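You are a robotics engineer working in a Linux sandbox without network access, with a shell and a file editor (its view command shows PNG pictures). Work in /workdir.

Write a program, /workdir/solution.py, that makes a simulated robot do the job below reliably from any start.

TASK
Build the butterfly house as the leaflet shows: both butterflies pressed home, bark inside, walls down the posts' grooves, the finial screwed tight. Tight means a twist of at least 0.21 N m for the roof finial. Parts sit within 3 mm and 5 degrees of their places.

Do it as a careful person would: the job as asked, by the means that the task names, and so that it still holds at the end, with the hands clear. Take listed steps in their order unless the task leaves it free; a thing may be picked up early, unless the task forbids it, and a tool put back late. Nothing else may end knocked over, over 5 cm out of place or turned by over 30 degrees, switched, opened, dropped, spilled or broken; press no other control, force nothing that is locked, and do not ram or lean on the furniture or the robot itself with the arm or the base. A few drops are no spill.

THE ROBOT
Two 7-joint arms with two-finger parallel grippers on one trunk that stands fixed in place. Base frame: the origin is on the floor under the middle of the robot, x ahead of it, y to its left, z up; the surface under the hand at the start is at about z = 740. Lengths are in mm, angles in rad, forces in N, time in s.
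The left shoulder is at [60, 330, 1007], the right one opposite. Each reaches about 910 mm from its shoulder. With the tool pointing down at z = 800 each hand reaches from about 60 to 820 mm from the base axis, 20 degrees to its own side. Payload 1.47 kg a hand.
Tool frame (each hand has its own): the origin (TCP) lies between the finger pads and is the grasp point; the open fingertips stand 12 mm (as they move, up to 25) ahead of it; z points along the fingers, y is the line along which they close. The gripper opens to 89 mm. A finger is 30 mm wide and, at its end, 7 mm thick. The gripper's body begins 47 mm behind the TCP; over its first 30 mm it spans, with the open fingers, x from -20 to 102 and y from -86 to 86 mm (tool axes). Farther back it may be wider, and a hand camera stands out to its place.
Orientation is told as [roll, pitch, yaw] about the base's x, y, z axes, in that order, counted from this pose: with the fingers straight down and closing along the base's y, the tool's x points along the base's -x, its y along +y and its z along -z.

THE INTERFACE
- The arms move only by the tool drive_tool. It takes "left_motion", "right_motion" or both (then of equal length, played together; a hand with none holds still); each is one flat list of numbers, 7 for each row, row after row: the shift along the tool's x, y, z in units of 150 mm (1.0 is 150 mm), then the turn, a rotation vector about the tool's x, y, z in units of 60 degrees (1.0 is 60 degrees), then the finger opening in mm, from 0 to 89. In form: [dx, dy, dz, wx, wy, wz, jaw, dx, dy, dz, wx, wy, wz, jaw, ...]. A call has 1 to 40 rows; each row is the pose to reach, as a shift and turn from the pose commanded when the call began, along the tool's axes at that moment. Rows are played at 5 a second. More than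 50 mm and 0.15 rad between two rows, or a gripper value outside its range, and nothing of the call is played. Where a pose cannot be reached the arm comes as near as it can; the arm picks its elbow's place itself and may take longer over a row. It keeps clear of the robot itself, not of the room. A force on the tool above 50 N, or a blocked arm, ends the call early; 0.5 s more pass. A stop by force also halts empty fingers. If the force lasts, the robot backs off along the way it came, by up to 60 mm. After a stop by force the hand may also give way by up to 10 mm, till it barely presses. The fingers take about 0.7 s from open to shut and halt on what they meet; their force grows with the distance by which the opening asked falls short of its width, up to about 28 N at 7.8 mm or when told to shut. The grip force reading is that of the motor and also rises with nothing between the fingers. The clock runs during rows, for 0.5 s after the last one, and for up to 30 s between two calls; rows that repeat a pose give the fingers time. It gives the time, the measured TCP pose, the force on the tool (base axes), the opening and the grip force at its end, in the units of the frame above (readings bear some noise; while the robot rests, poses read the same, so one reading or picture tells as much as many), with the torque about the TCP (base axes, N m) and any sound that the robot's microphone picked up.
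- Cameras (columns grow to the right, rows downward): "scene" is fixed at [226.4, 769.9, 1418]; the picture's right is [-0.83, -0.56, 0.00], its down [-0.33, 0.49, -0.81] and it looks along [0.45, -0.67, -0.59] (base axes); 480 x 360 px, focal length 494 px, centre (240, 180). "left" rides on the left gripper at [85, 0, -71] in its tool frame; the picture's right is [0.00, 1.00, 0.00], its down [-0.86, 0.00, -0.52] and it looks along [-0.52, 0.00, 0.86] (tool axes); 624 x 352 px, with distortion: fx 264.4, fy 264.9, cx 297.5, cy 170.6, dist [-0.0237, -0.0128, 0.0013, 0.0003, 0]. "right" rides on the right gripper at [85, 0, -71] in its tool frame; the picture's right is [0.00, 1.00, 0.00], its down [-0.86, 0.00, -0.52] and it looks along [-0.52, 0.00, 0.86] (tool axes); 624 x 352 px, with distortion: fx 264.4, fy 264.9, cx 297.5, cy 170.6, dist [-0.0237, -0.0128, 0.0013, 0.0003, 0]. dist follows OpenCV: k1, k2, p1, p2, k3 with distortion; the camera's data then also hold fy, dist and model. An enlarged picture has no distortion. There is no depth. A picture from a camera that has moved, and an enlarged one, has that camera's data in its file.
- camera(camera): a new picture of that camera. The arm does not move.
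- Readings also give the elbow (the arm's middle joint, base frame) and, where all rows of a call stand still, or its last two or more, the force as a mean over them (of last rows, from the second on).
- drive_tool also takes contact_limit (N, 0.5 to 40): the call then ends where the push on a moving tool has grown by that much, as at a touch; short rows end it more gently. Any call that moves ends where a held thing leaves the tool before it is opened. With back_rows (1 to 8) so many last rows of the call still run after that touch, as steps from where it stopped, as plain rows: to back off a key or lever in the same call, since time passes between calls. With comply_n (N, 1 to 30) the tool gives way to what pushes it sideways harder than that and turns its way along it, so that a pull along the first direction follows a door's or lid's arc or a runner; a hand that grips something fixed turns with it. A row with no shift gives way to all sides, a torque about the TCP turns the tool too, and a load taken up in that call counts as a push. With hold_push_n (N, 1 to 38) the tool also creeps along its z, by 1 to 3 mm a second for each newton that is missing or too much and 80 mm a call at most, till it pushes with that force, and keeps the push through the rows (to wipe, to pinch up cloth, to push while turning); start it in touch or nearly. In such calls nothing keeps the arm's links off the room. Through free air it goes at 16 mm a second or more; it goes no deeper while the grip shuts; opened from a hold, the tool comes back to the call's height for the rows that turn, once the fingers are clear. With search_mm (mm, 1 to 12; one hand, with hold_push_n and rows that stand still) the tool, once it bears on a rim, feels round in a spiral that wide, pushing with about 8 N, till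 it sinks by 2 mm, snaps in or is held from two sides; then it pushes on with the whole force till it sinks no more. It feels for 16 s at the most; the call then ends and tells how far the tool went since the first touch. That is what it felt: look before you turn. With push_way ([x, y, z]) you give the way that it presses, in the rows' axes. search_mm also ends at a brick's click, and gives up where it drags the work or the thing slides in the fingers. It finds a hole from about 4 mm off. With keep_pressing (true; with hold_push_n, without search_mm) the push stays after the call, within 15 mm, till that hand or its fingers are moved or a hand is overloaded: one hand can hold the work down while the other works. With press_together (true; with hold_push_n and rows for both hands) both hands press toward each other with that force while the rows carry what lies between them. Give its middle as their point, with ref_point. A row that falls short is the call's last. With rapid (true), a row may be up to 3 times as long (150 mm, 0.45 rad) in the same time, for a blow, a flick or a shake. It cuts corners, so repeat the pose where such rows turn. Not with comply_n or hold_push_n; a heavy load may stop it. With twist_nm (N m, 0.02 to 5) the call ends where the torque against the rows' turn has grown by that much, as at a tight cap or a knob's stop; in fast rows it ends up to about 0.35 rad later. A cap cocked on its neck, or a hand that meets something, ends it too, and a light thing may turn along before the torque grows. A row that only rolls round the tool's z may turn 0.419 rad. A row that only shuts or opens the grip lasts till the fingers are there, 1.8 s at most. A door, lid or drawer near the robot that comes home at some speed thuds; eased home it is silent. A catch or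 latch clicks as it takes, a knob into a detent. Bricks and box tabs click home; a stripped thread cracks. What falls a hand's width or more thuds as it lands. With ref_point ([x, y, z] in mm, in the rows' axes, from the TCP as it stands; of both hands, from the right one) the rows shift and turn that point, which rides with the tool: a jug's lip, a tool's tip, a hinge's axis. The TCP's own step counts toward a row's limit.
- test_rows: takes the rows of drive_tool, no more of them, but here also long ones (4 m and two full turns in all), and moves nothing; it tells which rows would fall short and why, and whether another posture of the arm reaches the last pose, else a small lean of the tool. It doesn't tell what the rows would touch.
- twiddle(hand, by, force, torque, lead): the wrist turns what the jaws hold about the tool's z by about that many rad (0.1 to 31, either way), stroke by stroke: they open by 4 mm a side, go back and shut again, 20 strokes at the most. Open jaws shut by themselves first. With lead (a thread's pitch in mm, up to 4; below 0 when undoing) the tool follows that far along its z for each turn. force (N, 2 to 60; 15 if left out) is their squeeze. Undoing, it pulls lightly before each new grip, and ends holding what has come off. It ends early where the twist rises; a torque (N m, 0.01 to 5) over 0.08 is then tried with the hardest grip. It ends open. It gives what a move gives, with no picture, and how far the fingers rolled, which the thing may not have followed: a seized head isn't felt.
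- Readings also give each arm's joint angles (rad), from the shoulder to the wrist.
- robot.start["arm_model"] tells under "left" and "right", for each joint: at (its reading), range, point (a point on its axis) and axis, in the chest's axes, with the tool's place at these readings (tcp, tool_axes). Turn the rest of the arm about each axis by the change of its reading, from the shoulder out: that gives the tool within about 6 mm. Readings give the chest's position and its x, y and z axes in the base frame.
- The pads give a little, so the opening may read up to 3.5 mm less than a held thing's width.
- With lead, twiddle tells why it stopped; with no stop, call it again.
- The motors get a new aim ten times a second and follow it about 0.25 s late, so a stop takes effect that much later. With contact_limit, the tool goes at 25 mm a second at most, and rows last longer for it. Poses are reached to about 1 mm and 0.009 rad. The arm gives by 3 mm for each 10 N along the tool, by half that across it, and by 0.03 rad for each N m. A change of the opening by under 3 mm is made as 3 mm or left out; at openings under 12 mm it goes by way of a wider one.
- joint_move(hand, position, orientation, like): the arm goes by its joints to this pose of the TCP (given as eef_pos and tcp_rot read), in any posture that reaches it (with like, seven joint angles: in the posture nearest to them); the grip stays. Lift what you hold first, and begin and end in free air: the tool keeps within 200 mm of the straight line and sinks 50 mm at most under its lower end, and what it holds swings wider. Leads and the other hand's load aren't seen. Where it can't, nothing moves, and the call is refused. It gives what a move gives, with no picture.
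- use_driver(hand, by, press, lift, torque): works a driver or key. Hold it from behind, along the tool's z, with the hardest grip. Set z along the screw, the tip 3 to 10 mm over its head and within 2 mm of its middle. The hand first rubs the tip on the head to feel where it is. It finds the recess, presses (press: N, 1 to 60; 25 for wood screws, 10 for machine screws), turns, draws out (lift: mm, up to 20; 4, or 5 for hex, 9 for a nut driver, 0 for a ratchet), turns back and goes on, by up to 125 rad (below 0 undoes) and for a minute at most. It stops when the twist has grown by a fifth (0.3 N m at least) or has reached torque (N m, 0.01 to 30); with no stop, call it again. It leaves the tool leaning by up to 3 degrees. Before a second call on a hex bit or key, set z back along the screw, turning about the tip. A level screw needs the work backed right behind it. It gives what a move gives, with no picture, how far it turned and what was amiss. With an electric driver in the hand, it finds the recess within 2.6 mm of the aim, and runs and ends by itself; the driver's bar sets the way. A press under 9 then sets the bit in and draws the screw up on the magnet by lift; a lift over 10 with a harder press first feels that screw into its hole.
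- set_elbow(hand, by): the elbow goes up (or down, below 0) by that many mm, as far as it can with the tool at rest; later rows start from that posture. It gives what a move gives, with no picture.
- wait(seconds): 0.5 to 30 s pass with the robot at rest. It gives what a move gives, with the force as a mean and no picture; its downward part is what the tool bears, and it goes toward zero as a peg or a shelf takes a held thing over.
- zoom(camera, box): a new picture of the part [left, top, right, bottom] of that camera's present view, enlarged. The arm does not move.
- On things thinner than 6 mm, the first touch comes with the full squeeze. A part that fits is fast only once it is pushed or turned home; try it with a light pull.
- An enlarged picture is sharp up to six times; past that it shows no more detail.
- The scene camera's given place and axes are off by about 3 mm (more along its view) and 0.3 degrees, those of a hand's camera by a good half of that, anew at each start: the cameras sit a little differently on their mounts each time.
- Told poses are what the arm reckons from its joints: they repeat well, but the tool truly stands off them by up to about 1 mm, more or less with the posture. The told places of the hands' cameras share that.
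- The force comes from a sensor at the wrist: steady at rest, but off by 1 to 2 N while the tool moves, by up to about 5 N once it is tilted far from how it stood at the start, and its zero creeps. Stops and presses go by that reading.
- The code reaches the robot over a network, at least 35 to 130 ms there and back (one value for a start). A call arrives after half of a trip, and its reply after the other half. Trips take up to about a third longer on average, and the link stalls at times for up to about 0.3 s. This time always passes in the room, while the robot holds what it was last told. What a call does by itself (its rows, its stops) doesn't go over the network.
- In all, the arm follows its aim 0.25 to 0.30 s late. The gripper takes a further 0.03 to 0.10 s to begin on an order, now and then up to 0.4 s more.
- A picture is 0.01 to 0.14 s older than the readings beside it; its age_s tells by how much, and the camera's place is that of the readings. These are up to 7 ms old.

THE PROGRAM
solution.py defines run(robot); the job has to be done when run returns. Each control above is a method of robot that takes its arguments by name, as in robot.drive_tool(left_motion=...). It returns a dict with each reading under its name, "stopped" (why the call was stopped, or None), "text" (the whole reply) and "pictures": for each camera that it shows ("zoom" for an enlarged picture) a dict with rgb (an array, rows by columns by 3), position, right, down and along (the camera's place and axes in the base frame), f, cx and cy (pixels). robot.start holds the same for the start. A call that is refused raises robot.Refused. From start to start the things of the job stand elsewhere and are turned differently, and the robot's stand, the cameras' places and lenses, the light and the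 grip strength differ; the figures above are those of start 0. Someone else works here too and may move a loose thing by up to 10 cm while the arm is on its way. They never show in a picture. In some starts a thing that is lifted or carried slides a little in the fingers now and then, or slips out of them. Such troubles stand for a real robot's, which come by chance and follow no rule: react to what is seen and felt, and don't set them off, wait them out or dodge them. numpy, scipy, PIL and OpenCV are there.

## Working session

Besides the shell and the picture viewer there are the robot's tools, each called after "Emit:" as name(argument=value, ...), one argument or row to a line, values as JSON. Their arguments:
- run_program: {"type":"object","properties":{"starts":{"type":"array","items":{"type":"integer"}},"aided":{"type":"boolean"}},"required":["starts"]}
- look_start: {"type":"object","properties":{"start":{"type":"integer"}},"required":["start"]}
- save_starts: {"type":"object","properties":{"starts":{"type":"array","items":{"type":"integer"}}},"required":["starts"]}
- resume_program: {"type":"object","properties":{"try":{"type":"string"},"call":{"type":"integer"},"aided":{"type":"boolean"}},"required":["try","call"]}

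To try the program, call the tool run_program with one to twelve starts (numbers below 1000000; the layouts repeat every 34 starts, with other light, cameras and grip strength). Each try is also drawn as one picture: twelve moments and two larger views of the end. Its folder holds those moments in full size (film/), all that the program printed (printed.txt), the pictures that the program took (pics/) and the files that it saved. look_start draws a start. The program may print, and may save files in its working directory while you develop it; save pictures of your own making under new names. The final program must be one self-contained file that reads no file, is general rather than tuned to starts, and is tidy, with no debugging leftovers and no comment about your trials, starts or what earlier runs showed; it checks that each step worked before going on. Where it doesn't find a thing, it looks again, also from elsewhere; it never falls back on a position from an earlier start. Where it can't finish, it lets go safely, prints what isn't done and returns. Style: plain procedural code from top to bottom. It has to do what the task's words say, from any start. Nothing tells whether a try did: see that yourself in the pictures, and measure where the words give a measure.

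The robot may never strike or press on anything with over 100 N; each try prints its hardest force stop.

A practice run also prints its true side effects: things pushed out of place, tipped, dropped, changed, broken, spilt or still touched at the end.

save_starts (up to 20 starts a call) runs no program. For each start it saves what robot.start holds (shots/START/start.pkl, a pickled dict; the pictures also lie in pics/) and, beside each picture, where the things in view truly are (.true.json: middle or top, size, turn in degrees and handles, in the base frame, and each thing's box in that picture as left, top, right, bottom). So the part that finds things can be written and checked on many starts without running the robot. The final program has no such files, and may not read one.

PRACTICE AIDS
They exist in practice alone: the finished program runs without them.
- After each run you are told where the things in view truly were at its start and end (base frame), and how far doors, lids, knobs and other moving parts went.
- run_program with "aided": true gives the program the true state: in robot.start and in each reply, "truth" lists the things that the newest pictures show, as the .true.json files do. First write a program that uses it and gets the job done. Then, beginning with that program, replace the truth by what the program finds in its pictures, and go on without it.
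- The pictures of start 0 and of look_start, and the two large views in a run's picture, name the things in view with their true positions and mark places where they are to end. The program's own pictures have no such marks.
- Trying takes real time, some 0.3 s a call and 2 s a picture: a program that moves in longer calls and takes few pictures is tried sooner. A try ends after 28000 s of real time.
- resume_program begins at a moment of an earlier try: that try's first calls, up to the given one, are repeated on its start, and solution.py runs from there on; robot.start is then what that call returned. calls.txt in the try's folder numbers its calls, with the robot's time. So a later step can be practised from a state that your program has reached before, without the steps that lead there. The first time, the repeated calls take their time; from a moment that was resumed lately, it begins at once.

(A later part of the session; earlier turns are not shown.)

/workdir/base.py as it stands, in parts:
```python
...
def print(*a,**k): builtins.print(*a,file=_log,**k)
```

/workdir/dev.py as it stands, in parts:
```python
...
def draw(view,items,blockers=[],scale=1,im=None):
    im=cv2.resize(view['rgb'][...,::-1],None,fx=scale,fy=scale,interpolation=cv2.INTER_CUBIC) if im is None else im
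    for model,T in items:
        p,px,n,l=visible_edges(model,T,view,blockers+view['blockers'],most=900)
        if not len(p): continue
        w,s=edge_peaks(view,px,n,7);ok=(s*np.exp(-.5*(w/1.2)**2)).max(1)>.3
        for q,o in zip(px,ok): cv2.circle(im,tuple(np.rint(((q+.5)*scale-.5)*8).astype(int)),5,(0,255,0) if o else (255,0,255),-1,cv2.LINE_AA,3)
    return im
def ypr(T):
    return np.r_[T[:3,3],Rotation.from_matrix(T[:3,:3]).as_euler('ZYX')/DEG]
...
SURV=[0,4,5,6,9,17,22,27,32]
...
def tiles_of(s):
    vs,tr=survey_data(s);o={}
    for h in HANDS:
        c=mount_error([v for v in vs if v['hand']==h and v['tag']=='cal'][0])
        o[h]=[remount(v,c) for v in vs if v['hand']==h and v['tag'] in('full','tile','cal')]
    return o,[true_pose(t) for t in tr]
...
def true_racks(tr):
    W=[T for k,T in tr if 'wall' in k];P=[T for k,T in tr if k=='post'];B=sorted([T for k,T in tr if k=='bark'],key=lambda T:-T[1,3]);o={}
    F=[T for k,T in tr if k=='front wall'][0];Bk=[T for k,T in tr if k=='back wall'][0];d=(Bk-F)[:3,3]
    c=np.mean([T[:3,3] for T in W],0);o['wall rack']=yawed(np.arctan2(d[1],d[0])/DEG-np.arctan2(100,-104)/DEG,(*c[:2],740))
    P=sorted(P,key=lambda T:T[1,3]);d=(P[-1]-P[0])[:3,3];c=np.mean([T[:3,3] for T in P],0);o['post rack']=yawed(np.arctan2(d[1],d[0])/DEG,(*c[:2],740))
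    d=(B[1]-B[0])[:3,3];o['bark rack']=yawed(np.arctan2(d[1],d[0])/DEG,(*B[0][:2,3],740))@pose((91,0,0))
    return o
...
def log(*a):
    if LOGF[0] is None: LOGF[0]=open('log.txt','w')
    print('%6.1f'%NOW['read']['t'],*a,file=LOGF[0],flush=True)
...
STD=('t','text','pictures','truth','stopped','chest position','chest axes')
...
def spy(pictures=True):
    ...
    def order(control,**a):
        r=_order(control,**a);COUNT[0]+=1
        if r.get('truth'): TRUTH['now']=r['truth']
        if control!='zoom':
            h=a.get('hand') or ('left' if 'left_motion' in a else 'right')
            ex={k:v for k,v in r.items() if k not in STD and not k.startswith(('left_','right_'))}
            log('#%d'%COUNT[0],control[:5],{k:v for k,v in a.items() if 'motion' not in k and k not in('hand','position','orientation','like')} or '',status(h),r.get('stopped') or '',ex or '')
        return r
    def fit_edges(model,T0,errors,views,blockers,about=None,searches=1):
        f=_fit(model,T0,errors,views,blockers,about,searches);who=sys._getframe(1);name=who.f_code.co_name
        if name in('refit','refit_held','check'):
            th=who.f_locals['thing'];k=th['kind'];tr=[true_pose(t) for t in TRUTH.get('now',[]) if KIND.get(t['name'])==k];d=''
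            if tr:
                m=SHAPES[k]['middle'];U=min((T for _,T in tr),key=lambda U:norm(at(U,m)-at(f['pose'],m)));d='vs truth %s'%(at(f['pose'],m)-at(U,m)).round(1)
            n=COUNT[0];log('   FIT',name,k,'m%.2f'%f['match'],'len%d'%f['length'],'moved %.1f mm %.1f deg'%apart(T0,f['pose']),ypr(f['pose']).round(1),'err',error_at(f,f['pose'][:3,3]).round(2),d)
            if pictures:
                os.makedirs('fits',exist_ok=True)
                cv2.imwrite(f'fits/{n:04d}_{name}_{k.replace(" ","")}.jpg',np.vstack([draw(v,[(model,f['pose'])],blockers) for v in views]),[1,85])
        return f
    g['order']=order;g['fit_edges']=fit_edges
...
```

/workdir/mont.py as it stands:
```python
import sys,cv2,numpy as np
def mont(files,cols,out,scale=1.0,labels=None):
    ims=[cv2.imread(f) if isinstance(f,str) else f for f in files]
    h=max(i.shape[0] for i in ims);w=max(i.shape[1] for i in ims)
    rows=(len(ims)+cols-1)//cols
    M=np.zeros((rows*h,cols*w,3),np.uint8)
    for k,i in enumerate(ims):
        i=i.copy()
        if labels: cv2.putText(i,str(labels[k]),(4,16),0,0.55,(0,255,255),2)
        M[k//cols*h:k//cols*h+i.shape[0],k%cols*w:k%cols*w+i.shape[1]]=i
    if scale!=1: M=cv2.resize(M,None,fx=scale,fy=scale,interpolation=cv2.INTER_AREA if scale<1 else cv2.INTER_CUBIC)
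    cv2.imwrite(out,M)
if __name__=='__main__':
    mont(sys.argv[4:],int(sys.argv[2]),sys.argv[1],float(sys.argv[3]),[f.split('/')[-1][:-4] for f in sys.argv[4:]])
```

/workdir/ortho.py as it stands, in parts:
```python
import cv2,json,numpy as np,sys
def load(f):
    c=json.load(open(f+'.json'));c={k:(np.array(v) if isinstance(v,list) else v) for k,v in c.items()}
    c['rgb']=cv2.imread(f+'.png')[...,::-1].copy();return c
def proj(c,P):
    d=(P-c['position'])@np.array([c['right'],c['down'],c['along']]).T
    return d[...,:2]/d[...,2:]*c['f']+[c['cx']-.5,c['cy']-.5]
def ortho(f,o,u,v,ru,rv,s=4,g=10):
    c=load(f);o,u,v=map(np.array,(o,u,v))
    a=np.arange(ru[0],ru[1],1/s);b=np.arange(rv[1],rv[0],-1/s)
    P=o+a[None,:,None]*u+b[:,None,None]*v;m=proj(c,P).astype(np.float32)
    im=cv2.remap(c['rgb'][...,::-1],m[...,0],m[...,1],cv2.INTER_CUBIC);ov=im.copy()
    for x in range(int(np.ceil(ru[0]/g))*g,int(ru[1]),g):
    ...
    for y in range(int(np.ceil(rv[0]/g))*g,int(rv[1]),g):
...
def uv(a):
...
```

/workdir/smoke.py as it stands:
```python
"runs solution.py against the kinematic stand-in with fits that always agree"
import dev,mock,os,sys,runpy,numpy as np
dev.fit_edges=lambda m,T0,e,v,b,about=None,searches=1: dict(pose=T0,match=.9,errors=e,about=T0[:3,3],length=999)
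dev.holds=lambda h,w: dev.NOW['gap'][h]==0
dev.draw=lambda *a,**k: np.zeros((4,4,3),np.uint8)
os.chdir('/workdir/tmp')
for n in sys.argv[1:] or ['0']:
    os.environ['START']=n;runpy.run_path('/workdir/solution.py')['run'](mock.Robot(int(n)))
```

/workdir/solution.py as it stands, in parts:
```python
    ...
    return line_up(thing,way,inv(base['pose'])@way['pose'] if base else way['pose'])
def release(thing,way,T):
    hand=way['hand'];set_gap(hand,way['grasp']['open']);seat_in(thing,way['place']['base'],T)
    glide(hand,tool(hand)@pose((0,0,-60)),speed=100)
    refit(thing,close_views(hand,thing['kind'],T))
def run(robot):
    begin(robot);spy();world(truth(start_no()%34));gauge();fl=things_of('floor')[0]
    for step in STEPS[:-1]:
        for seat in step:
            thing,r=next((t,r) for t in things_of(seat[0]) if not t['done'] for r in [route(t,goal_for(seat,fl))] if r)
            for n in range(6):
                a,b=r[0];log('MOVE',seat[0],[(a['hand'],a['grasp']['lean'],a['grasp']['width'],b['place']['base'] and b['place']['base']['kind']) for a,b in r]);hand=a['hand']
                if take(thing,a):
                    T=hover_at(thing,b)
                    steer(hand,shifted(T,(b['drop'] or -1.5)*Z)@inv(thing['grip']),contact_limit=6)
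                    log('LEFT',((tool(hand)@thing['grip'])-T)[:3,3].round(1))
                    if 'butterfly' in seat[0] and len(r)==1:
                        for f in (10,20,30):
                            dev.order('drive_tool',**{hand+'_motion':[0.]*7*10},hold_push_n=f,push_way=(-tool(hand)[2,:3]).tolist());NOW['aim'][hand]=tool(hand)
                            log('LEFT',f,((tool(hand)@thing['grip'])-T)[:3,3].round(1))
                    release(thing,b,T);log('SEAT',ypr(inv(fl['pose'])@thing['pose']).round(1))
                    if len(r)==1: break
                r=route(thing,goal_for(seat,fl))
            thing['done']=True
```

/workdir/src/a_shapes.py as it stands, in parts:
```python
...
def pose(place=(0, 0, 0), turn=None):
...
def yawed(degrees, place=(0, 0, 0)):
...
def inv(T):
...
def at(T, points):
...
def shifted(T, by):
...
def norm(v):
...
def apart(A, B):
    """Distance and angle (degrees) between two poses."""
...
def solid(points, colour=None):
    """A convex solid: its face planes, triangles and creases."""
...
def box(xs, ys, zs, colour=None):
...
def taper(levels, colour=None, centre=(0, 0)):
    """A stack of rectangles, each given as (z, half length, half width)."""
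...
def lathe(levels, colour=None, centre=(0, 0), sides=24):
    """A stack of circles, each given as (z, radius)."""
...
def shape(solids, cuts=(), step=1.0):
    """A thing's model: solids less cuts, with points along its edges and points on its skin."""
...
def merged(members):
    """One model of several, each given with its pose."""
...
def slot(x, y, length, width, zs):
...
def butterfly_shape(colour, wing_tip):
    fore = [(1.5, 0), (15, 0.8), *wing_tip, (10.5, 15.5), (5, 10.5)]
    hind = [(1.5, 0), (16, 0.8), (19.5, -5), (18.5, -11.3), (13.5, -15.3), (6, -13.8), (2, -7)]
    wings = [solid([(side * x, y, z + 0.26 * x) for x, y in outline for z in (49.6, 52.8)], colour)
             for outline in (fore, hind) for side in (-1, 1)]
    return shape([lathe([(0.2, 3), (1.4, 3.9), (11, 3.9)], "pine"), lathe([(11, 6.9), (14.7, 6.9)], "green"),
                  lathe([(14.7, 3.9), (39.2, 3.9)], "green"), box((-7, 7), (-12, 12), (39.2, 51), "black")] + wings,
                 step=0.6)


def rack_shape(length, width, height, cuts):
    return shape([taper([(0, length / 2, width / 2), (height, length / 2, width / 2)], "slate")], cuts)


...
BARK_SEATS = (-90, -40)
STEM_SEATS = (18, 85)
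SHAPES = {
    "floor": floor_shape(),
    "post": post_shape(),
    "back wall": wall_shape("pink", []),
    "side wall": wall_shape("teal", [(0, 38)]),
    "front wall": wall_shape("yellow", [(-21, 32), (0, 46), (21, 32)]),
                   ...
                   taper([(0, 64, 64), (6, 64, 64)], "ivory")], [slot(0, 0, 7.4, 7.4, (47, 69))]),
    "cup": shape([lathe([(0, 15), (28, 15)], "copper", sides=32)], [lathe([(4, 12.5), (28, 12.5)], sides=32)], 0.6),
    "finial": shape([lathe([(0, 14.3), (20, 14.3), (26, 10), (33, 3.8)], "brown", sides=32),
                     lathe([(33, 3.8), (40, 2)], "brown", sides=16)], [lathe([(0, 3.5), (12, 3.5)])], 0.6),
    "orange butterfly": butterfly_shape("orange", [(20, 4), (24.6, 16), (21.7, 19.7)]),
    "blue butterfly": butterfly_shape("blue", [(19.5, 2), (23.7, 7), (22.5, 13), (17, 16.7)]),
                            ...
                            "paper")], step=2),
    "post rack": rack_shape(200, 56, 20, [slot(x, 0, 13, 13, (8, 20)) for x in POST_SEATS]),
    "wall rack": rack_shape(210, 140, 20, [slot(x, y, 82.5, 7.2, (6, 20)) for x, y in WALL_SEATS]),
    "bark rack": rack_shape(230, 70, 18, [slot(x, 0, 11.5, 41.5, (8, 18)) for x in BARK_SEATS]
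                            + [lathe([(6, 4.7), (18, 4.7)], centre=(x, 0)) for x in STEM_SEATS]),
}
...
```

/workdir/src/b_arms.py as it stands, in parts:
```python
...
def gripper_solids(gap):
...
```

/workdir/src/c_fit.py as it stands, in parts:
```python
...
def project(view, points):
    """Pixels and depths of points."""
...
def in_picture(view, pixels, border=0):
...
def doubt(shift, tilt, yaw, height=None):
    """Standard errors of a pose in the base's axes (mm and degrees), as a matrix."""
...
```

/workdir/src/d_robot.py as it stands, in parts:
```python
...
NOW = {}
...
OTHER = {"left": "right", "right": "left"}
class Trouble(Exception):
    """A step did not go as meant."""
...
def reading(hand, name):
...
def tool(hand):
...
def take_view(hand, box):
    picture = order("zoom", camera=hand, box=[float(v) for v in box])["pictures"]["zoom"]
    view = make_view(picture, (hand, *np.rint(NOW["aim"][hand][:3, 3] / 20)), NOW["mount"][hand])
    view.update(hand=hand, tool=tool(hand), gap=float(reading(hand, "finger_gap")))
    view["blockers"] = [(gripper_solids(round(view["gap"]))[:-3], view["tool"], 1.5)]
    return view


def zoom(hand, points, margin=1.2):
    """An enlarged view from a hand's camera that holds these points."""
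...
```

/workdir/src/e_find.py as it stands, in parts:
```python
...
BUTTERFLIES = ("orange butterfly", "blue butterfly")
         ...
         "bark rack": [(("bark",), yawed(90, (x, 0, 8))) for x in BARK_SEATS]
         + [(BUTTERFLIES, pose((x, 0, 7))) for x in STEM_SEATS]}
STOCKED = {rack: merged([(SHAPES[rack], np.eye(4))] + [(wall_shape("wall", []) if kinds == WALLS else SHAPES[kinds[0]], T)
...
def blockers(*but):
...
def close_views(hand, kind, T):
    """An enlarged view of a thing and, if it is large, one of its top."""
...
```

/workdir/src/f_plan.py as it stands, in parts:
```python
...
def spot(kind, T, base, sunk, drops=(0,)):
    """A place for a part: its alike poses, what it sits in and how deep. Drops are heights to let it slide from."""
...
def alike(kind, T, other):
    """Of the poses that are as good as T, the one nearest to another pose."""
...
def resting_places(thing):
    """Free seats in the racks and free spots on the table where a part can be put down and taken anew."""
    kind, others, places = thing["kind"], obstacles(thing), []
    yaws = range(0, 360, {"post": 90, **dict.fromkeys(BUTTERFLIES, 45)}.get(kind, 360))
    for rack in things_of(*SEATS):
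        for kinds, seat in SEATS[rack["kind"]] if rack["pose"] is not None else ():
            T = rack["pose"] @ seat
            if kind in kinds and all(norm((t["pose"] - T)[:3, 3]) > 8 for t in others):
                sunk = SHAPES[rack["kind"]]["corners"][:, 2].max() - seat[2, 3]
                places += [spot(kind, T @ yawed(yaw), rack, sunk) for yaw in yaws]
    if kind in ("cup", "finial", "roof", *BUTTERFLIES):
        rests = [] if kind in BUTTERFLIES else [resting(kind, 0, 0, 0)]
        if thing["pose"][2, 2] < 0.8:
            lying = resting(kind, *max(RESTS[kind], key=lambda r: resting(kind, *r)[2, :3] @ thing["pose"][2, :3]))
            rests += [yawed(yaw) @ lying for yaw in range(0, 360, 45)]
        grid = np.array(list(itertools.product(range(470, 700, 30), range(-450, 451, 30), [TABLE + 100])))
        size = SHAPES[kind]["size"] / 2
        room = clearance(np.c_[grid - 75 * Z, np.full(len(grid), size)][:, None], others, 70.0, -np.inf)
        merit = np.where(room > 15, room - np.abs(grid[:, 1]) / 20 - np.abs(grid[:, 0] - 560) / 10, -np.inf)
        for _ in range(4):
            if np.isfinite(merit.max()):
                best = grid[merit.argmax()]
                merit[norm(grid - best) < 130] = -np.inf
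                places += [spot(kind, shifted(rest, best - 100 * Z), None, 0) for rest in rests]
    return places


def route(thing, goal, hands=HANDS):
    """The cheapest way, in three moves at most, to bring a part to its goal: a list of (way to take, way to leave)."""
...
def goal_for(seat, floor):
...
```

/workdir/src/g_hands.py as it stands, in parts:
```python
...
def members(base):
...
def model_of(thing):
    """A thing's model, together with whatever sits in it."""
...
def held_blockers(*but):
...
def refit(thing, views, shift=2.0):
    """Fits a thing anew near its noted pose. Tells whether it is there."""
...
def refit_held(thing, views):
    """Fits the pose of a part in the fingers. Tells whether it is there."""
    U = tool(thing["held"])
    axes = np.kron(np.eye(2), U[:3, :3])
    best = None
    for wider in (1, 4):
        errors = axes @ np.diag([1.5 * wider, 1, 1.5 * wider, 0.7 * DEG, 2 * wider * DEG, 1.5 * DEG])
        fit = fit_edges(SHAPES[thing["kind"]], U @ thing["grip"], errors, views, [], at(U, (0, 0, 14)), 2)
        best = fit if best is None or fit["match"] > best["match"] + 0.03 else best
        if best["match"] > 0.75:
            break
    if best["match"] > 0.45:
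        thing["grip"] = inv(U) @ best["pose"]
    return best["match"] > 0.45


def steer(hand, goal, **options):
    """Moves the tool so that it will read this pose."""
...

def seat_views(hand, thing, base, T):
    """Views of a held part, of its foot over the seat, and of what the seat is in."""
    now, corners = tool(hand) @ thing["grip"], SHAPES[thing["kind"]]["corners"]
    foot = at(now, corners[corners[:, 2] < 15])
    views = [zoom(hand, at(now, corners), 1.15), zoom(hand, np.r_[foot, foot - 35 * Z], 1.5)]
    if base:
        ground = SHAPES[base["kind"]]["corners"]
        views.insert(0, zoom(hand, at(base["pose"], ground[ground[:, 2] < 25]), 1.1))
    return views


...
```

View /workdir/tmp/a.png

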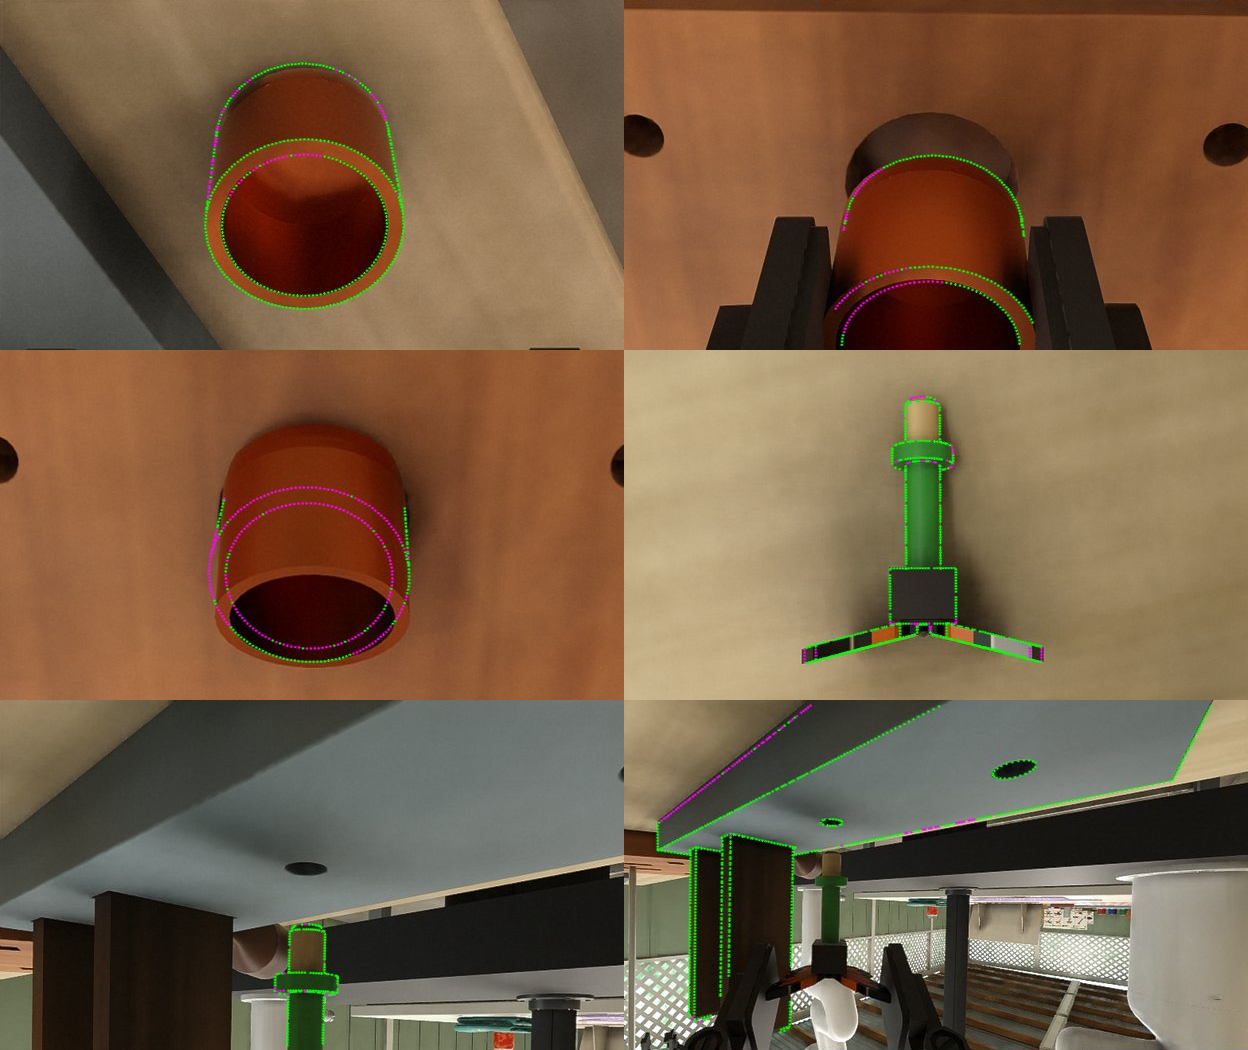

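```bash
cd /workdir && cat > t8.py <<'EOF'
"fit model dimensions"
import dev
from dev import *
def sets_for(kind):
    out=[]
    for s in SURV:
        vs,tr=tiles_of(s);R=true_racks(tr);al=tr+list(R.items())
        for k,T in al:
            if k!=kind: continue
            bl=[(SHAPES[j]['solids'],U,2.0) for j,U in al if U is not T and not(kind.endswith('rack') and (j==kind[:4] or kind[:4] in j))]
            c=at(T,SHAPES[kind]['corners'])
            v=[v for h in HANDS for v in vs[h] if v['tag']=='tile' and in_picture(v,project(v,at(T,SHAPES[kind]['skin'][::20]))[0],5).mean()>.15]
            if v: out.append([T,v,bl])
    return out
def optimise(make,p,sets,first=doubt(3,.2,2,.6),steps=(1,.5,.25),errs=doubt(1.5,.15,.7,.5)):
    m=make(**p)
    for s in sets:
        f=fit_edges(m,s[0],first,s[1],s[2],searches=2);s[0]=f['pose'].copy();s.append(f['match'])
    print([round(s[-1],2) for s in sets]);med=np.median([s[-1] for s in sets]);sets=[s for s in sets if s[-1]>.8*med]
    def val(p):
        m=make(**p);F=[fit_edges(m,s[0],errs,s[1],s[2],searches=0) for s in sets];return sum(f['match']*f['length'] for f in F)/sum(f['length'] for f in F),F
    best,F=val(p)
    for st in steps:
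        for k in p:
            for sg in (1,-1):
                ok=False
                while True:
                    q=dict(p);q[k]=round(q[k]+sg*st,2);v,G=val(q)
                    if v>best+.0007: best,p,F,ok=v,q,G,True
                    else: break
                if ok: break
            for s,f in zip(sets,F): s[0]=f['pose']
        best,F=val(p);print(round(best,3),p,'z',np.round([f['pose'][2,3] for f in F],1),flush=True)
    return p,sets
if __name__=='__main__':
  w=sys.argv[1]
  if w=='bark':
    def make(L,W,H,b0,b1,s0,s1,r,zb):
        return merged([(rack_shape(L,W,H,[slot(x,0,11.5,41.5,(8,H)) for x in (b0,b1)]+[lathe([(6,r),(H,r)],centre=(x,0)) for x in (s0,s1)]),np.eye(4))]+[(SHAPES['bark'],yawed(90,(x,0,zb))) for x in (b0,b1)])
    optimise(make,dict(L=230,W=70,H=18,b0=-90,b1=-40,s0=18,s1=85,r=4.7,zb=8),sets_for('bark rack'))
  if w=='post':
    def make(L,W,H):
        return rack_shape(L,W,H,[])
    S=sets_for('post rack')
    for s in S: s[2]=s[2]+[(SHAPES['post']['solids'],s[0]@pose((x,0,9)),2.) for x in POST_SEATS]
    optimise(make,dict(L=200,W=56,H=20),S)
    S=sets_for('wall rack')
    for s in S: s[2]=s[2]+[(SHAPES['back wall']['solids'],s[0]@pose((x,y,6)),4.) for x,y in WALL_SEATS]
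    p,S2=optimise(make,dict(L=210,W=140,H=20),S)
    for s in SURV:
        tr=tiles_of(s)[1];W=[T for k,T in tr if 'wall' in k]
        for x in S2:
            if norm(x[0][:3,3]-true_racks(tr)['wall rack'][:3,3])<6: print(s,[(inv(x[0])@T)[:3,3].round(1).tolist() for T in W],[round(ypr(inv(x[0])@T)[5],1) for T in W])
EOF
export OMP_NUM_THREADS=1; (timeout 570 python3 t8.py bark > tmp/p1.txt &  timeout 570 python3 t8.py post > tmp/p2.txt; wait); cat tmp/p1.txt tmp/p2.txt
```

```text
[np.float64(0.82), np.float64(0.82), np.float64(0.79), np.float64(0.81), np.float64(0.71), np.float64(0.81), np.float64(0.74), np.float64(0.81), np.float64(0.84)]
0.778 {'L': 230, 'W': 70, 'H': 20, 'b0': -90, 'b1': -40, 's0': 18, 's1': 85, 'r': 4.7, 'zb': 8} z [739.1 738.7 738.6 737.9 739.1 738.9 738.5 739.2 738.8]
0.78 {'L': 230, 'W': 70, 'H': 20, 'b0': -90, 'b1': -40, 's0': 18, 's1': 85, 'r': 4.7, 'zb': 8.5} z [738.7 738.3 738.2 737.6 738.8 738.5 738.2 738.9 738.4]
0.761 {'L': 230, 'W': 70, 'H': 20, 'b0': -90, 'b1': -40, 's0': 18, 's1': 85, 'r': 4.7, 'zb': 8.5} z [738.6 738.2 738.2 737.6 738.8 738.5 738.2 738.9 738.3]
[np.float64(0.9), np.float64(0.91), np.float64(0.91), np.float64(0.95), np.float64(0.93), np.float64(0.95), np.float64(0.83), np.float64(0.85), np.float64(0.97)]
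0.916 {'L': 200, 'W': 56, 'H': 20} z [739.2 739.3 739.9 737.5 739.3 740.  740.5 739.3 739.3]
0.918 {'L': 200, 'W': 56, 'H': 19.5} z [739.6 739.5 740.3 737.3 739.4 740.3 740.9 739.5 739.6]
0.917 {'L': 200, 'W': 56, 'H': 19.5} z [739.7 739.6 740.5 737.3 739.4 740.4 741.  739.5 739.7]
[np.float64(0.93), np.float64(0.9), np.float64(0.93), np.float64(0.93), np.float64(0.9), np.float64(0.95), np.float64(0.81), np.float64(0.93), np.float64(0.92)]
0.908 {'L': 210, 'W': 140, 'H': 20} z [739.9 741.5 739.2 738.  739.7 740.7 739.8 739.  739.6]
0.914 {'L': 210, 'W': 140, 'H': 19.5} z [740.5 742.5 739.4 738.3 739.8 741.3 740.2 739.2 739.9]
0.915 {'L': 210, 'W': 140, 'H': 19.5} z [740.6 742.8 739.4 738.3 739.9 741.4 740.3 739.2 739.9]
0 [[-52.6, 46.9, 6.5], [-53.1, -53.2, 6.0], [51.6, 46.9, 5.9], [51.1, -53.2, 5.4]] [np.float64(0.3), np.float64(0.3), np.float64(0.3), np.float64(0.3)]
4 [[-51.2, 47.4, 3.5], [-51.8, -53.3, 3.7], [52.7, 47.1, 4.3], [53.0, -53.3, 4.5]] [np.float64(-0.1), np.float64(-0.1), np.float64(-0.1), np.float64(-0.1)]
5 [[-49.4, 47.4, 7.1], [-49.5, -52.8, 7.2], [54.4, 47.4, 7.1], [54.2, -52.8, 7.2]] [np.float64(-0.1), np.float64(-0.1), np.float64(-0.1), np.float64(-0.1)]
6 [[-51.5, 46.0, 7.7], [-50.6, -53.9, 8.7], [53.3, 45.8, 7.9], [52.9, -53.6, 8.9]] [np.float64(-0.6), np.float64(-0.6), np.float64(-0.6), np.float64(-0.6)]
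9 [[-55.7, 46.5, 6.8], [-55.5, -53.5, 6.5], [48.3, 46.8, 6.8], [48.5, -53.2, 6.6]] [np.float64(0.1), np.float64(0.1), np.float64(0.1), np.float64(0.1)]
17 [[-52.2, 47.0, 5.1], [-52.4, -53.1, 5.7], [51.9, 47.0, 4.6], [51.7, -53.1, 5.2]] [np.float64(-0.3), np.float64(-0.3), np.float64(-0.3), np.float64(-0.3)]
22 [[-49.2, 47.3, 6.1], [-48.9, -52.1, 6.2], [55.6, 47.6, 6.5], [54.5, -52.3, 6.6]] [np.float64(-0.1), np.float64(-0.1), np.float64(-0.1), np.float64(-0.1)]
27 [[-52.0, 47.7, 7.3], [-52.2, -52.3, 7.4], [52.1, 47.1, 7.3], [51.9, -52.9, 7.3]] [np.float64(-0.0), np.float64(-0.0), np.float64(-0.0), np.float64(-0.0)]
32 [[-52.0, 48.4, 6.5], [-51.8, -51.9, 6.4], [51.8, 47.9, 6.8], [51.7, -51.5, 6.7]] [np.float64(0.0), np.float64(0.0), np.float64(0.0), np.float64(0.0)]
```

```bash
cd /workdir && ls runs/012_start0/pics/*.png | tr '\n' ' ' | sed 's/runs.012_start0.pics.//g'; cat > t9.py <<'EOF'
from t8 import *
d='runs/012_start0/pics/';L=np.array([.72,-.66,.05]);R=np.array([.87,-.2,2.21])
def vv(n,c,gap=None):
    v=V(d+'%03d_zoom.png'%n,c);U=inv(v['from base'])@inv(CAMERA)
    if gap: v['blockers']=[(gripper_solids(gap)[:-3],U,2.5)]
    return v
def P(x,y,z,a,b,c): return pose((x,y,z),Rotation.from_euler('ZYX',np.array([a,b,c])*DEG).as_matrix())
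w=sys.argv[1]
if w=='cup':
    def make(h,r0,H,ri): return shape([lathe([(0,r0),(h,15),(H,15)],"copper",sides=32)],[lathe([(4,ri),(H,ri)],sides=32)],.6)
    S=[[P(441.2,-140.4,739.5,0,0,0),[vv(13,L)],[]],[P(628.7,117.5,780.5,0,0,0),[vv(26,L,30),vv(27,L,30)],[]]]
    p,S=optimise(make,dict(h=3,r0=13.5,H=28,ri=12.5),S,doubt(1.5,1,1,1),(.5,.25,.1),doubt(1,.7,.7,1))
    for s in S: print(ypr(s[0]))
    cv2.imwrite('tmp/a.png',np.vstack([draw(s[1][0],[(make(**p),s[0])]) for s in S]))
else:
    def make(tx,ty,z0,th,sl,b0,b1,c0,c1,rc,rs,rp,r0,p0):
        fore=[(1.5,0),(15,.8),(20,4),(tx,ty),(21.7,19.7),(10.5,15.5),(5,10.5)]
        hind=[(1.5,0),(16,.8),(19.5,-5),(18.5,-11.3),(13.5,-15.3),(6,-13.8),(2,-7)]
        wings=[solid([(side*x,y,z+sl/20*x) for x,y in o for z in (z0,z0+th)],'orange') for o in(fore,hind) for side in(-1,1)]
        return shape([lathe([(0,r0),(p0,rp),(c0,rp)],'pine'),lathe([(c0,rc),(c1,rc)],'green'),lathe([(c1,rs),(b0,rs)],'green'),box((-7,7),(-12,12),(b0,b1),'black')]+wings,step=.6)
    S=[[P(651.3,-362.1,744.1,-103.9,.2,80.2),[vv(42,R)],[]],[P(510.7,-173.3,776.1,-135.3,-1.1,.3),[vv(52,R,48),vv(53,R,48)],[]]]
    p,S=optimise(make,dict(tx=24.2,ty=16,z0=49.6,th=3.2,sl=5.2,b0=39.2,b1=51,c0=11,c1=14.7,rc=6.9,rs=3.9,rp=3.9,r0=3,p0=1.4),S,doubt(1.5,1,1,1),(.4,.2,.1),doubt(1,.7,.7,1))
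    for s in S: print(ypr(s[0]))
    cv2.imwrite('tmp/b.png',np.vstack([draw(s[1][0],[(make(**p),s[0])]) for s in S]))
EOF
export OMP_NUM_THREADS=1; (timeout 570 python3 t9.py cup > tmp/p1.txt &  timeout 570 python3 t9.py b > tmp/p2.txt; wait); cat tmp/p1.txt tmp/p2.txt; python3 -c "
import cv2,numpy as np
cv2.imwrite('tmp/a.png',np.hstack([cv2.imread('tmp/a.png'),cv2.imread('tmp/b.png')]))"
```

```text
000_left.png 000_right.png 000_scene.png 002_zoom.png 004_zoom.png 013_zoom.png 025_zoom.png 026_zoom.png 027_zoom.png 029_zoom.png 030_zoom.png 031_zoom.png 037_zoom.png 042_zoom.png 051_zoom.png 052_zoom.png 053_zoom.png 055_zoom.png 056_zoom.png 057_zoom.png 063_zoom.png 069_zoom.png Traceback (most recent call last):
  File "/workdir/t9.py", line 11, in <module>
    S=[[P(441.2,-140.4,739.5,0,0,0),[vv(13,L)],[]],[P(628.7,117.5,780.5,0,0,0),[vv(26,L,30),vv(27,L,30)],[]]]
                                     ~~^^^^^^
  File "/workdir/t9.py", line 4, in vv
    v=V(d+'%03d_zoom.png'%n,c);U=inv(v['from base'])@inv(CAMERA)
  File "/workdir/dev.py", line 9, in V
    c=load_pic(f);return make_view(c,tuple(np.round(c['position']/3)),corr)
  File "/workdir/ortho.py", line 3, in load
    c=json.load(open(f+'.json'));c={k:(np.array(v) if isinstance(v,list) else v) for k,v in c.items()}
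                ~~~~^^^^^^^^^^^
FileNotFoundError: [Errno 2] No such file or directory: 'runs/012_start0/pics/013_zoom.png.json'
Traceback (most recent call last):
  File "/workdir/t9.py", line 21, in <module>
    S=[[P(651.3,-362.1,744.1,-103.9,.2,80.2),[vv(42,R)],[]],[P(510.7,-173.3,776.1,-135.3,-1.1,.3),[vv(52,R,48),vv(53,R,48)],[]]]
                                              ~~^^^^^^
  File "/workdir/t9.py", line 4, in vv
    v=V(d+'%03d_zoom.png'%n,c);U=inv(v['from base'])@inv(CAMERA)
  File "/workdir/dev.py", line 9, in V
    c=load_pic(f);return make_view(c,tuple(np.round(c['position']/3)),corr)
  File "/workdir/ortho.py", line 3, in load
    c=json.load(open(f+'.json'));c={k:(np.array(v) if isinstance(v,list) else v) for k,v in c.items()}
                ~~~~^^^^^^^^^^^
FileNotFoundError: [Errno 2] No such file or directory: 'runs/012_start0/pics/042_zoom.png.json'
Traceback (most recent call last):
  File "<string>", line 3, in <module>
    cv2.imwrite('tmp/a.png',np.hstack([cv2.imread('tmp/a.png'),cv2.imread('tmp/b.png')]))
                            ~~~~~~~~~^^^^^^^^^^^^^^^^^^^^^^^^^^^^^^^^^^^^^^^^^^^^^^^^^^^
ValueError: all the input array dimensions except for the concatenation axis must match exactly, but along dimension 0, the array at index 0 has size 1050 and the array at index 1 has size 1760
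```

View /workdir/tmp/a.png

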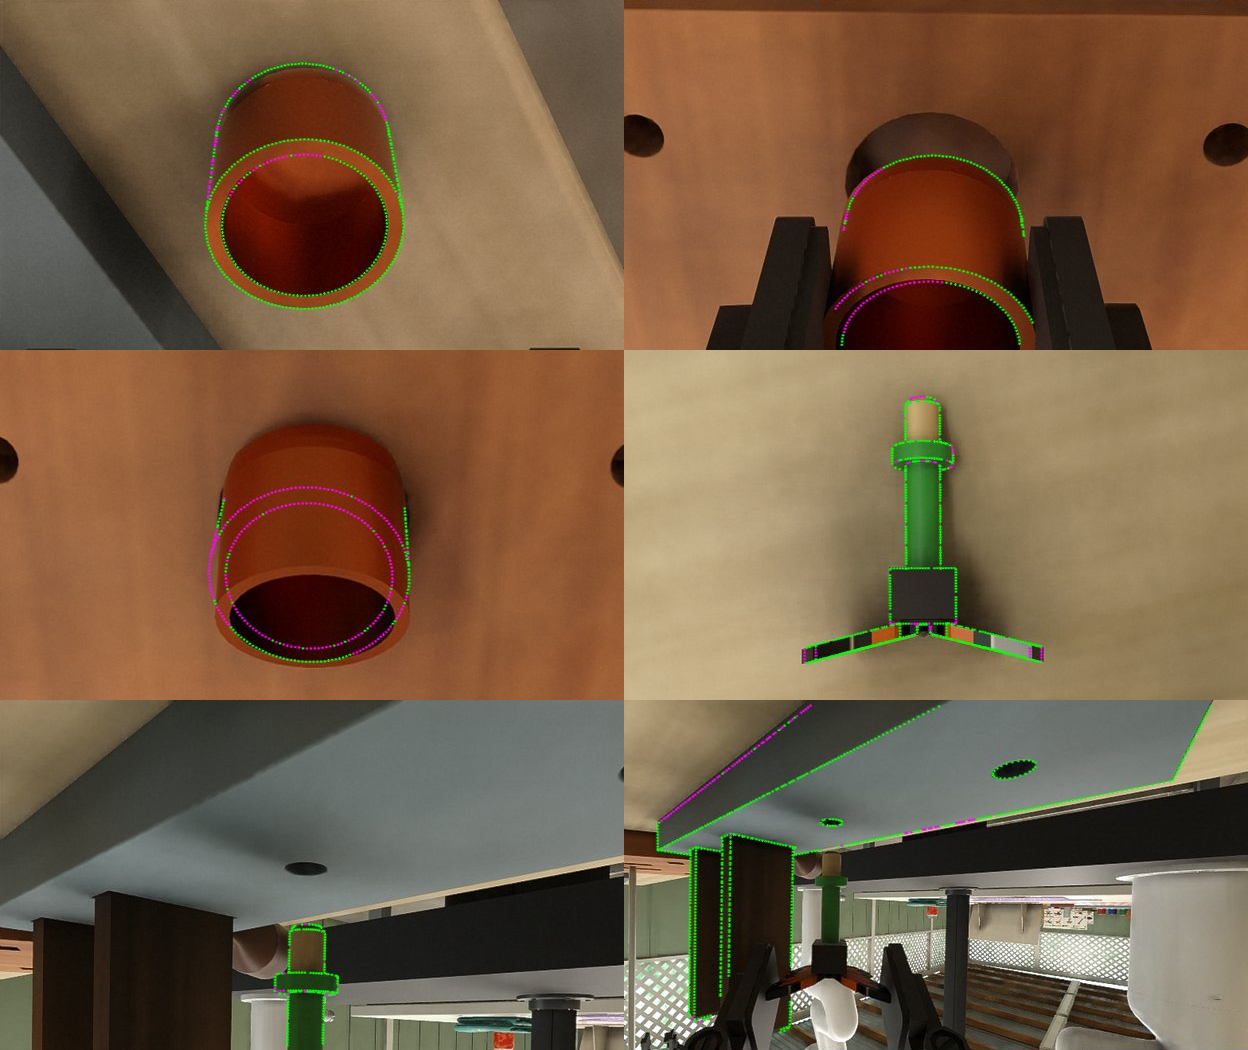

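```bash
cd /workdir && sed -i "s/%03d_zoom.png/%03d_zoom/" t9.py; export OMP_NUM_THREADS=1; (timeout 570 python3 t9.py cup > tmp/p1.txt &  timeout 570 python3 t9.py b > tmp/p2.txt; wait); cat tmp/p1.txt tmp/p2.txt
```

```text
[np.float64(0.73), np.float64(0.85)]
0.803 {'h': 2.5, 'r0': 13.5, 'H': 28, 'ri': 12.5} z [739.2 781.6]
0.901 {'h': 2.5, 'r0': 13.5, 'H': 28, 'ri': 12.75} z [738.8 781.3]
0.901 {'h': 2.3, 'r0': 13.5, 'H': 28, 'ri': 12.75} z [738.7 781.2]
[ 441.29 -139.78  738.67    0.28   -0.52    0.28]
[629.77 117.74 781.2    0.25  -0.79  -0.83]
[np.float64(0.77), np.float64(0.8)]
0.807 {'tx': 24.2, 'ty': 16, 'z0': 49.6, 'th': 3.2, 'sl': 5.2, 'b0': 38.8, 'b1': 51.4, 'c0': 11, 'c1': 15.1, 'rc': 6.5, 'rs': 3.9, 'rp': 3.9, 'r0': 2.2, 'p0': 1.4} z [744.6 776.1]
0.838 {'tx': 24.2, 'ty': 15.8, 'z0': 49.6, 'th': 3.0, 'sl': 5.0, 'b0': 38.8, 'b1': 51.0, 'c0': 11, 'c1': 14.9, 'rc': 6.5, 'rs': 3.7, 'rp': 3.9, 'r0': 2.2, 'p0': 1.4} z [745.6 776.2]
0.843 {'tx': 24.2, 'ty': 15.8, 'z0': 49.6, 'th': 3.0, 'sl': 5.0, 'b0': 38.8, 'b1': 51.0, 'c0': 10.9, 'c1': 14.9, 'rc': 6.5, 'rs': 3.7, 'rp': 4.0, 'r0': 2.3, 'p0': 1.4} z [745.4 776.2]
[ 651.24 -361.97  745.42 -104.03    0.88   80.08]
[ 510.94 -173.73  776.2  -135.24   -1.09   -0.07]
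```

```bash
cd /workdir && python3 - <<'EOF'
p='/workdir/src/a_shapes.py';s=open(p).read()
s=s.replace('''    return shape([lathe([(0.2, 3), (1.4, 3.9), (11, 3.9)], "pine"), lathe([(11, 6.9), (14.7, 6.9)], "green"),
                  lathe([(14.7, 3.9), (39.2, 3.9)], "green"), box((-7, 7), (-12, 12), (39.2, 51), "black")] + wings,
                 step=0.6)''','''    return shape([lathe([(0, 2.4), (1.5, 4), (11, 4)], "pine"), lathe([(11, 6.5), (15, 6.5)], "green"),
                  lathe([(15, 3.8), (39, 3.8)], "green"), box((-7, 7), (-12, 12), (39, 51), "black")] + wings, step=0.6)''')
s=s.replace("for z in (49.6, 52.8)]","for z in (49.6, 52.6)]").replace("z + 0.26 * x","z + 0.25 * x").replace("(24.6, 16)","(24.2, 15.8)")
s=s.replace('''shape([lathe([(0, 15), (28, 15)], "copper", sides=32)], [lathe([(4, 12.5), (28, 12.5)], sides=32)], 0.6),''','''shape([lathe([(0, 13.4), (2.5, 15), (28, 15)], "copper", sides=32)],
                 [lathe([(4, 12.8), (28, 12.8)], sides=32)], 0.6),''')
s=s.replace('''rack_shape(230, 70, 18, [slot(x, 0, 11.5, 41.5, (8, 18)) for x in BARK_SEATS]
                            + [lathe([(6, 4.7), (18, 4.7)], centre=(x, 0)) for x in STEM_SEATS]),''','''rack_shape(230, 70, [slot(x, 0, 11.5, 41.5, (8, 20)) for x in BARK_SEATS]
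                            + [lathe([(8, 4.7), (20, 4.7)], centre=(x, 0)) for x in STEM_SEATS]),''')
s=s.replace("rack_shape(200, 56, 20,","rack_shape(200, 56,").replace("rack_shape(210, 140, 20,","rack_shape(210, 140,")
s=s.replace('''def rack_shape(length, width, height, cuts):
    return shape([taper([(0, length / 2, width / 2), (height, length / 2, width / 2)], "slate")], cuts)''','''def rack_shape(length, width, cuts):
    return shape([taper([(0, length / 2, width / 2), (20, length / 2, width / 2)], "slate")], cuts)''')
open(p,'w').write(s)
p='/workdir/src/e_find.py';s=open(p).read()
s=s.replace("(BUTTERFLIES, pose((x, 0, 7)))","(BUTTERFLIES, pose((x, 0, 9)))")
open(p,'w').write(s)
p='/workdir/src/f_plan.py';s=open(p).read()
s=s.replace('''                sunk = SHAPES[rack["kind"]]["corners"][:, 2].max() - seat[2, 3]
                places += [spot(kind, T @ yawed(yaw), rack, sunk) for yaw in yaws]''','''                places += [spot(kind, T @ yawed(yaw), rack, 20 - seat[2, 3]) for yaw in yaws]''')
open(p,'w').write(s)
p='/workdir/src/g_hands.py';s=open(p).read()
i=s.index('def seat_views')
s=s[:i]+'''def foot_of(kind, T):
    corners = SHAPES[kind]["corners"]
    return at(T, corners[corners[:, 2] < 15])


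def side_view(hand, base, points):
    """A view of a seat from the other hand, its camera's place set right by what the seat is in."""
    view = zoom(hand, points, 1.3)
    known = blockers(base, *members(base)) + held_blockers()
    fit = fit_edges(model_of(base), base["pose"], doubt(2.5, 0.25, 0.25), [view], known, points.mean(0), 2)
    if fit["match"] < 0.5 or fit["length"] < 200:
        return []
    from_base = view["from base"] @ fit["pose"] @ inv(base["pose"])
    return [dict(view, eye=inv(from_base)[:3, 3], **{"from base": from_base})]


def line_up(thing, way, seat):
    """Brings a held part right over its seat, by sight. Returns the seat's pose."""
    hand, kind, base, sunk = way["hand"], thing["kind"], way["place"]["base"], way["place"]["sunk"]
    for _ in range(3):
        now = tool(hand) @ thing["grip"]
        joint = np.r_[foot_of(kind, now), foot_of(kind, now) - 30 * Z]
        views = [zoom(hand, at(now, SHAPES[kind]["corners"]), 1.15), zoom(hand, joint, 1.5)]
        if base:
            if not refit(base, views + [zoom(hand, at(base["pose"], SHAPES[base["kind"]]["corners"][:8]), 1.1)]):
                raise Trouble(f"the {base['kind']} is not where it was")
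            views += [dict(view, stand=views[0]["stand"]) for view in side_view(OTHER[hand], base, joint)]
        refit_held(thing, views)
        now = tool(hand) @ thing["grip"]
        T = alike(kind, base["pose"] @ seat if base else seat, now)
        hover = shifted(T, (sunk + 10) * Z)
        steer(hand, hover @ inv(thing["grip"]), speed=60)
        if apart(hover, now)[0] < 3 and apart(hover, now)[1] < 2:
            break
    return T


def press(hand, force, rows=8, **options):
    """Pushes straight down with a force."""
    order("drive_tool", **{hand + "_motion": ([0.0] * 6 + [float(NOW["gap"][hand])]) * rows}, hold_push_n=force,
          push_way=(-tool(hand)[2, :3]).tolist(), **options)
    NOW["aim"][hand] = tool(hand)
'''
s=s.replace('''errors, views, [], at(U, (0, 0, 14)), 2)''','''errors, views, blockers(), at(U, (0, 0, 14)), 2)''')
open(p,'w').write(s)
p='/workdir/src/d_robot.py';s=open(p).read()
s=s.replace('''    view["blockers"] = [(gripper_solids(round(view["gap"]))[:-3], view["tool"], 1.5)]
''','''    view["blockers"] = [(gripper_solids(round(view["gap"]))[:-3], view["tool"], 1.5),
                        (gripper_solids(round(float(reading(OTHER[hand], "finger_gap")))), tool(OTHER[hand]), 2.0)]
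''')
open(p,'w').write(s)
p='/workdir/dev.py';s=open(p).read()
s=s.replace("if name in('refit','refit_held','check'):\n            th=who.f_locals['thing']","if name in('refit','refit_held','check','side_view'):\n            th=who.f_locals.get('thing') or who.f_locals['base']")
s=s.replace("                os.makedirs('fits',exist_ok=True)\n","                os.makedirs('fits',exist_ok=True)\n                pickle.dump(dict(kind=k,T0=T0,fit=f,errors=errors,about=about,views=[{a:b for a,b in v.items() if a not in('smooth','shares','blockers')}|dict(bl=[(b[1],len(b[0])) for b in v['blockers']]) for v in views],things=[(t['kind'],t['pose'] if not t['held'] else tool(t['held'])@t['grip'],t is th,t['base'] is th) for t in NOW['things']]),open(f'fits/{n:04d}_{name}_{k.replace(\" \",\"\")}.pkl','wb'))\n")
s=s.replace("if k not in STD and not k.startswith(('left_','right_'))}","if k not in STD and not k.startswith(('left_','right_','stopped in')) and 'joints allow' not in k}")
s=s.replace("r.get('stopped') or '',ex","(r.get('stopped') or '').split(':')[-1][:45],ex")
s+='''
def sheet(run,names,cols=2,out='tmp/a.png',scale=1):
    "names: 'prefix:index' of overlay strips"
    ims=[]
    for n in names:
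        n,_,i=n.partition(':');f=sorted(_g.glob(f'/workdir/runs/{run}/fits/*{n}*.jpg'))[0];im=cv2.imread(f);k=im.shape[0]//350
        ims+=[im[350*j:350*j+350] for j in ([int(c) for c in i] if i else range(k)) if j<k]
    ims+=[ims[0]*0]*(-len(ims)%cols)
    im=np.vstack([np.hstack(ims[i:i+cols]) for i in range(0,len(ims),cols)]);cv2.imwrite('/workdir/'+out,cv2.resize(im,None,fx=scale,fy=scale,interpolation=cv2.INTER_AREA))
'''
open(p,'w').write(s)
p='/workdir/solution.py';s=open(p).read()
a=s.index("                    if 'butterfly' in seat[0] and len(r)==1:");b=s.index("                    release(")
s=s[:a]+'''                    left=lambda:((tool(hand)@thing['grip'])-T)[:3,3].round(1)
                    if left()[2]-b['drop']>2 and not b['drop']:
                        press(hand,10,search_mm=4);log('LEFT search',left())
                    if 'butterfly' in seat[0] and len(r)==1:
                        for f in (15,22,30):
                            press(hand,f);log('LEFT',f,left())
'''+s[b:]
s=s.replace("    refit(thing,close_views(hand,thing['kind'],T))","    if not refit(thing,close_views(hand,thing['kind'],T)): log('NOT SEEN')")
s=s.replace("                r=route(thing,goal_for(seat,fl))","                if thing['pose'] is None: break\n                r=route(thing,goal_for(seat,fl))")
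open(p,'w').write(s)
EOF
OMP_NUM_THREADS=1 python3 smoke.py 0; tail -1 tmp/log.txt
```

```text
 193.0 SEAT [  0.   0. 164. -90.   0.   0.]
```

Emit:
run_program(
  starts=[0],
  aided=true,
)

```text
start 0: the program crashed; ended at 91 s after 77 calls; force stops 0; side effects: none; picture: runs/013_start0/film.png
truly, at the start (base frame, mm): butterfly house floor middle [570.0, 90.0, 862.0], turned 115.0 degrees; grooved corner post middle [531.0, 421.0, 829.0], turned 94.0 degrees; grooved corner post middle [534.0, 371.0, 829.0], turned 94.0 degrees; grooved corner post middle [538.0, 321.0, 829.0], turned -176.0 degrees; grooved corner post middle [541.0, 271.0, 829.0], turned -176.0 degrees; plain back wall middle [828.0, 392.0, 821.0], turned -112.0 degrees; one-slot side wall middle [735.0, 429.0, 821.0], turned -112.0 degrees; one-slot side wall middle [790.0, 295.0, 821.0], turned -112.0 degrees; three-slot front wall middle [697.0, 332.0, 821.0], turned -112.0 degrees; bark strip middle [510.0, -65.0, 810.0], turned -90.0 degrees; bark strip middle [510.0, -115.0, 810.0], turned -90.0 degrees; butterfly house roof middle [773.0, -149.0, 774.0], turned -22.0 degrees; copper nectar cup middle [440.0, -141.0, 754.0], turned 152.0 degrees; roof finial middle [436.0, -60.0, 754.0], turned -103.0 degrees; orange stem butterfly middle [624.0, -358.0, 752.0], turned -104.0 degrees; blue stem butterfly middle [510.0, -359.0, 752.0], turned -152.0 degrees
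truly, at the end (base frame, mm): butterfly house floor middle [570.0, 90.0, 862.0], turned 115.0 degrees; grooved corner post middle [531.0, 421.0, 829.0], turned 94.0 degrees; grooved corner post middle [534.0, 371.0, 829.0], turned 94.0 degrees; grooved corner post middle [538.0, 321.0, 829.0], turned -176.0 degrees; grooved corner post middle [541.0, 271.0, 829.0], turned -176.0 degrees; plain back wall middle [828.0, 392.0, 821.0], turned -112.0 degrees; one-slot side wall middle [735.0, 429.0, 821.0], turned -112.0 degrees; one-slot side wall middle [790.0, 295.0, 821.0], turned -112.0 degrees; three-slot front wall middle [697.0, 332.0, 821.0], turned -112.0 degrees; bark strip middle [494.0, -46.0, 810.0], turned -94.0 degrees; bark strip middle [491.0, -96.0, 810.0], turned -94.0 degrees; butterfly house roof middle [773.0, -149.0, 774.0], turned -22.0 degrees; copper nectar cup middle [629.0, 117.0, 762.0], turned -65.0 degrees; roof finial middle [436.0, -60.0, 754.0], turned -103.0 degrees; orange stem butterfly middle [526.0, -157.0, 762.0], turned -130.0 degrees; blue stem butterfly middle [542.0, -233.0, 772.0], turned 73.0 degrees
Traceback (most recent call last):
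  File "solution.py", line 22, in run
    T=hover_at(thing,b)
  File "solution.py", line 8, in hover_at
    travel(hand,follow(hand,way['postures'][2:],U)[0])
    ~~~~~~^^^^^^^^^^^^^^^^^^^^^^^^^^^^^^^^^^^^^^^^^^^^
  File "/workdir/src/d_robot.py", line 79, in travel
    raise Trouble(f"the arm stopped on its way: {reply['stopped']}")
dev.Trouble: the arm stopped on its way: stopped (right hand): the held thing left the tool; the commanded pose is now the measured one
```

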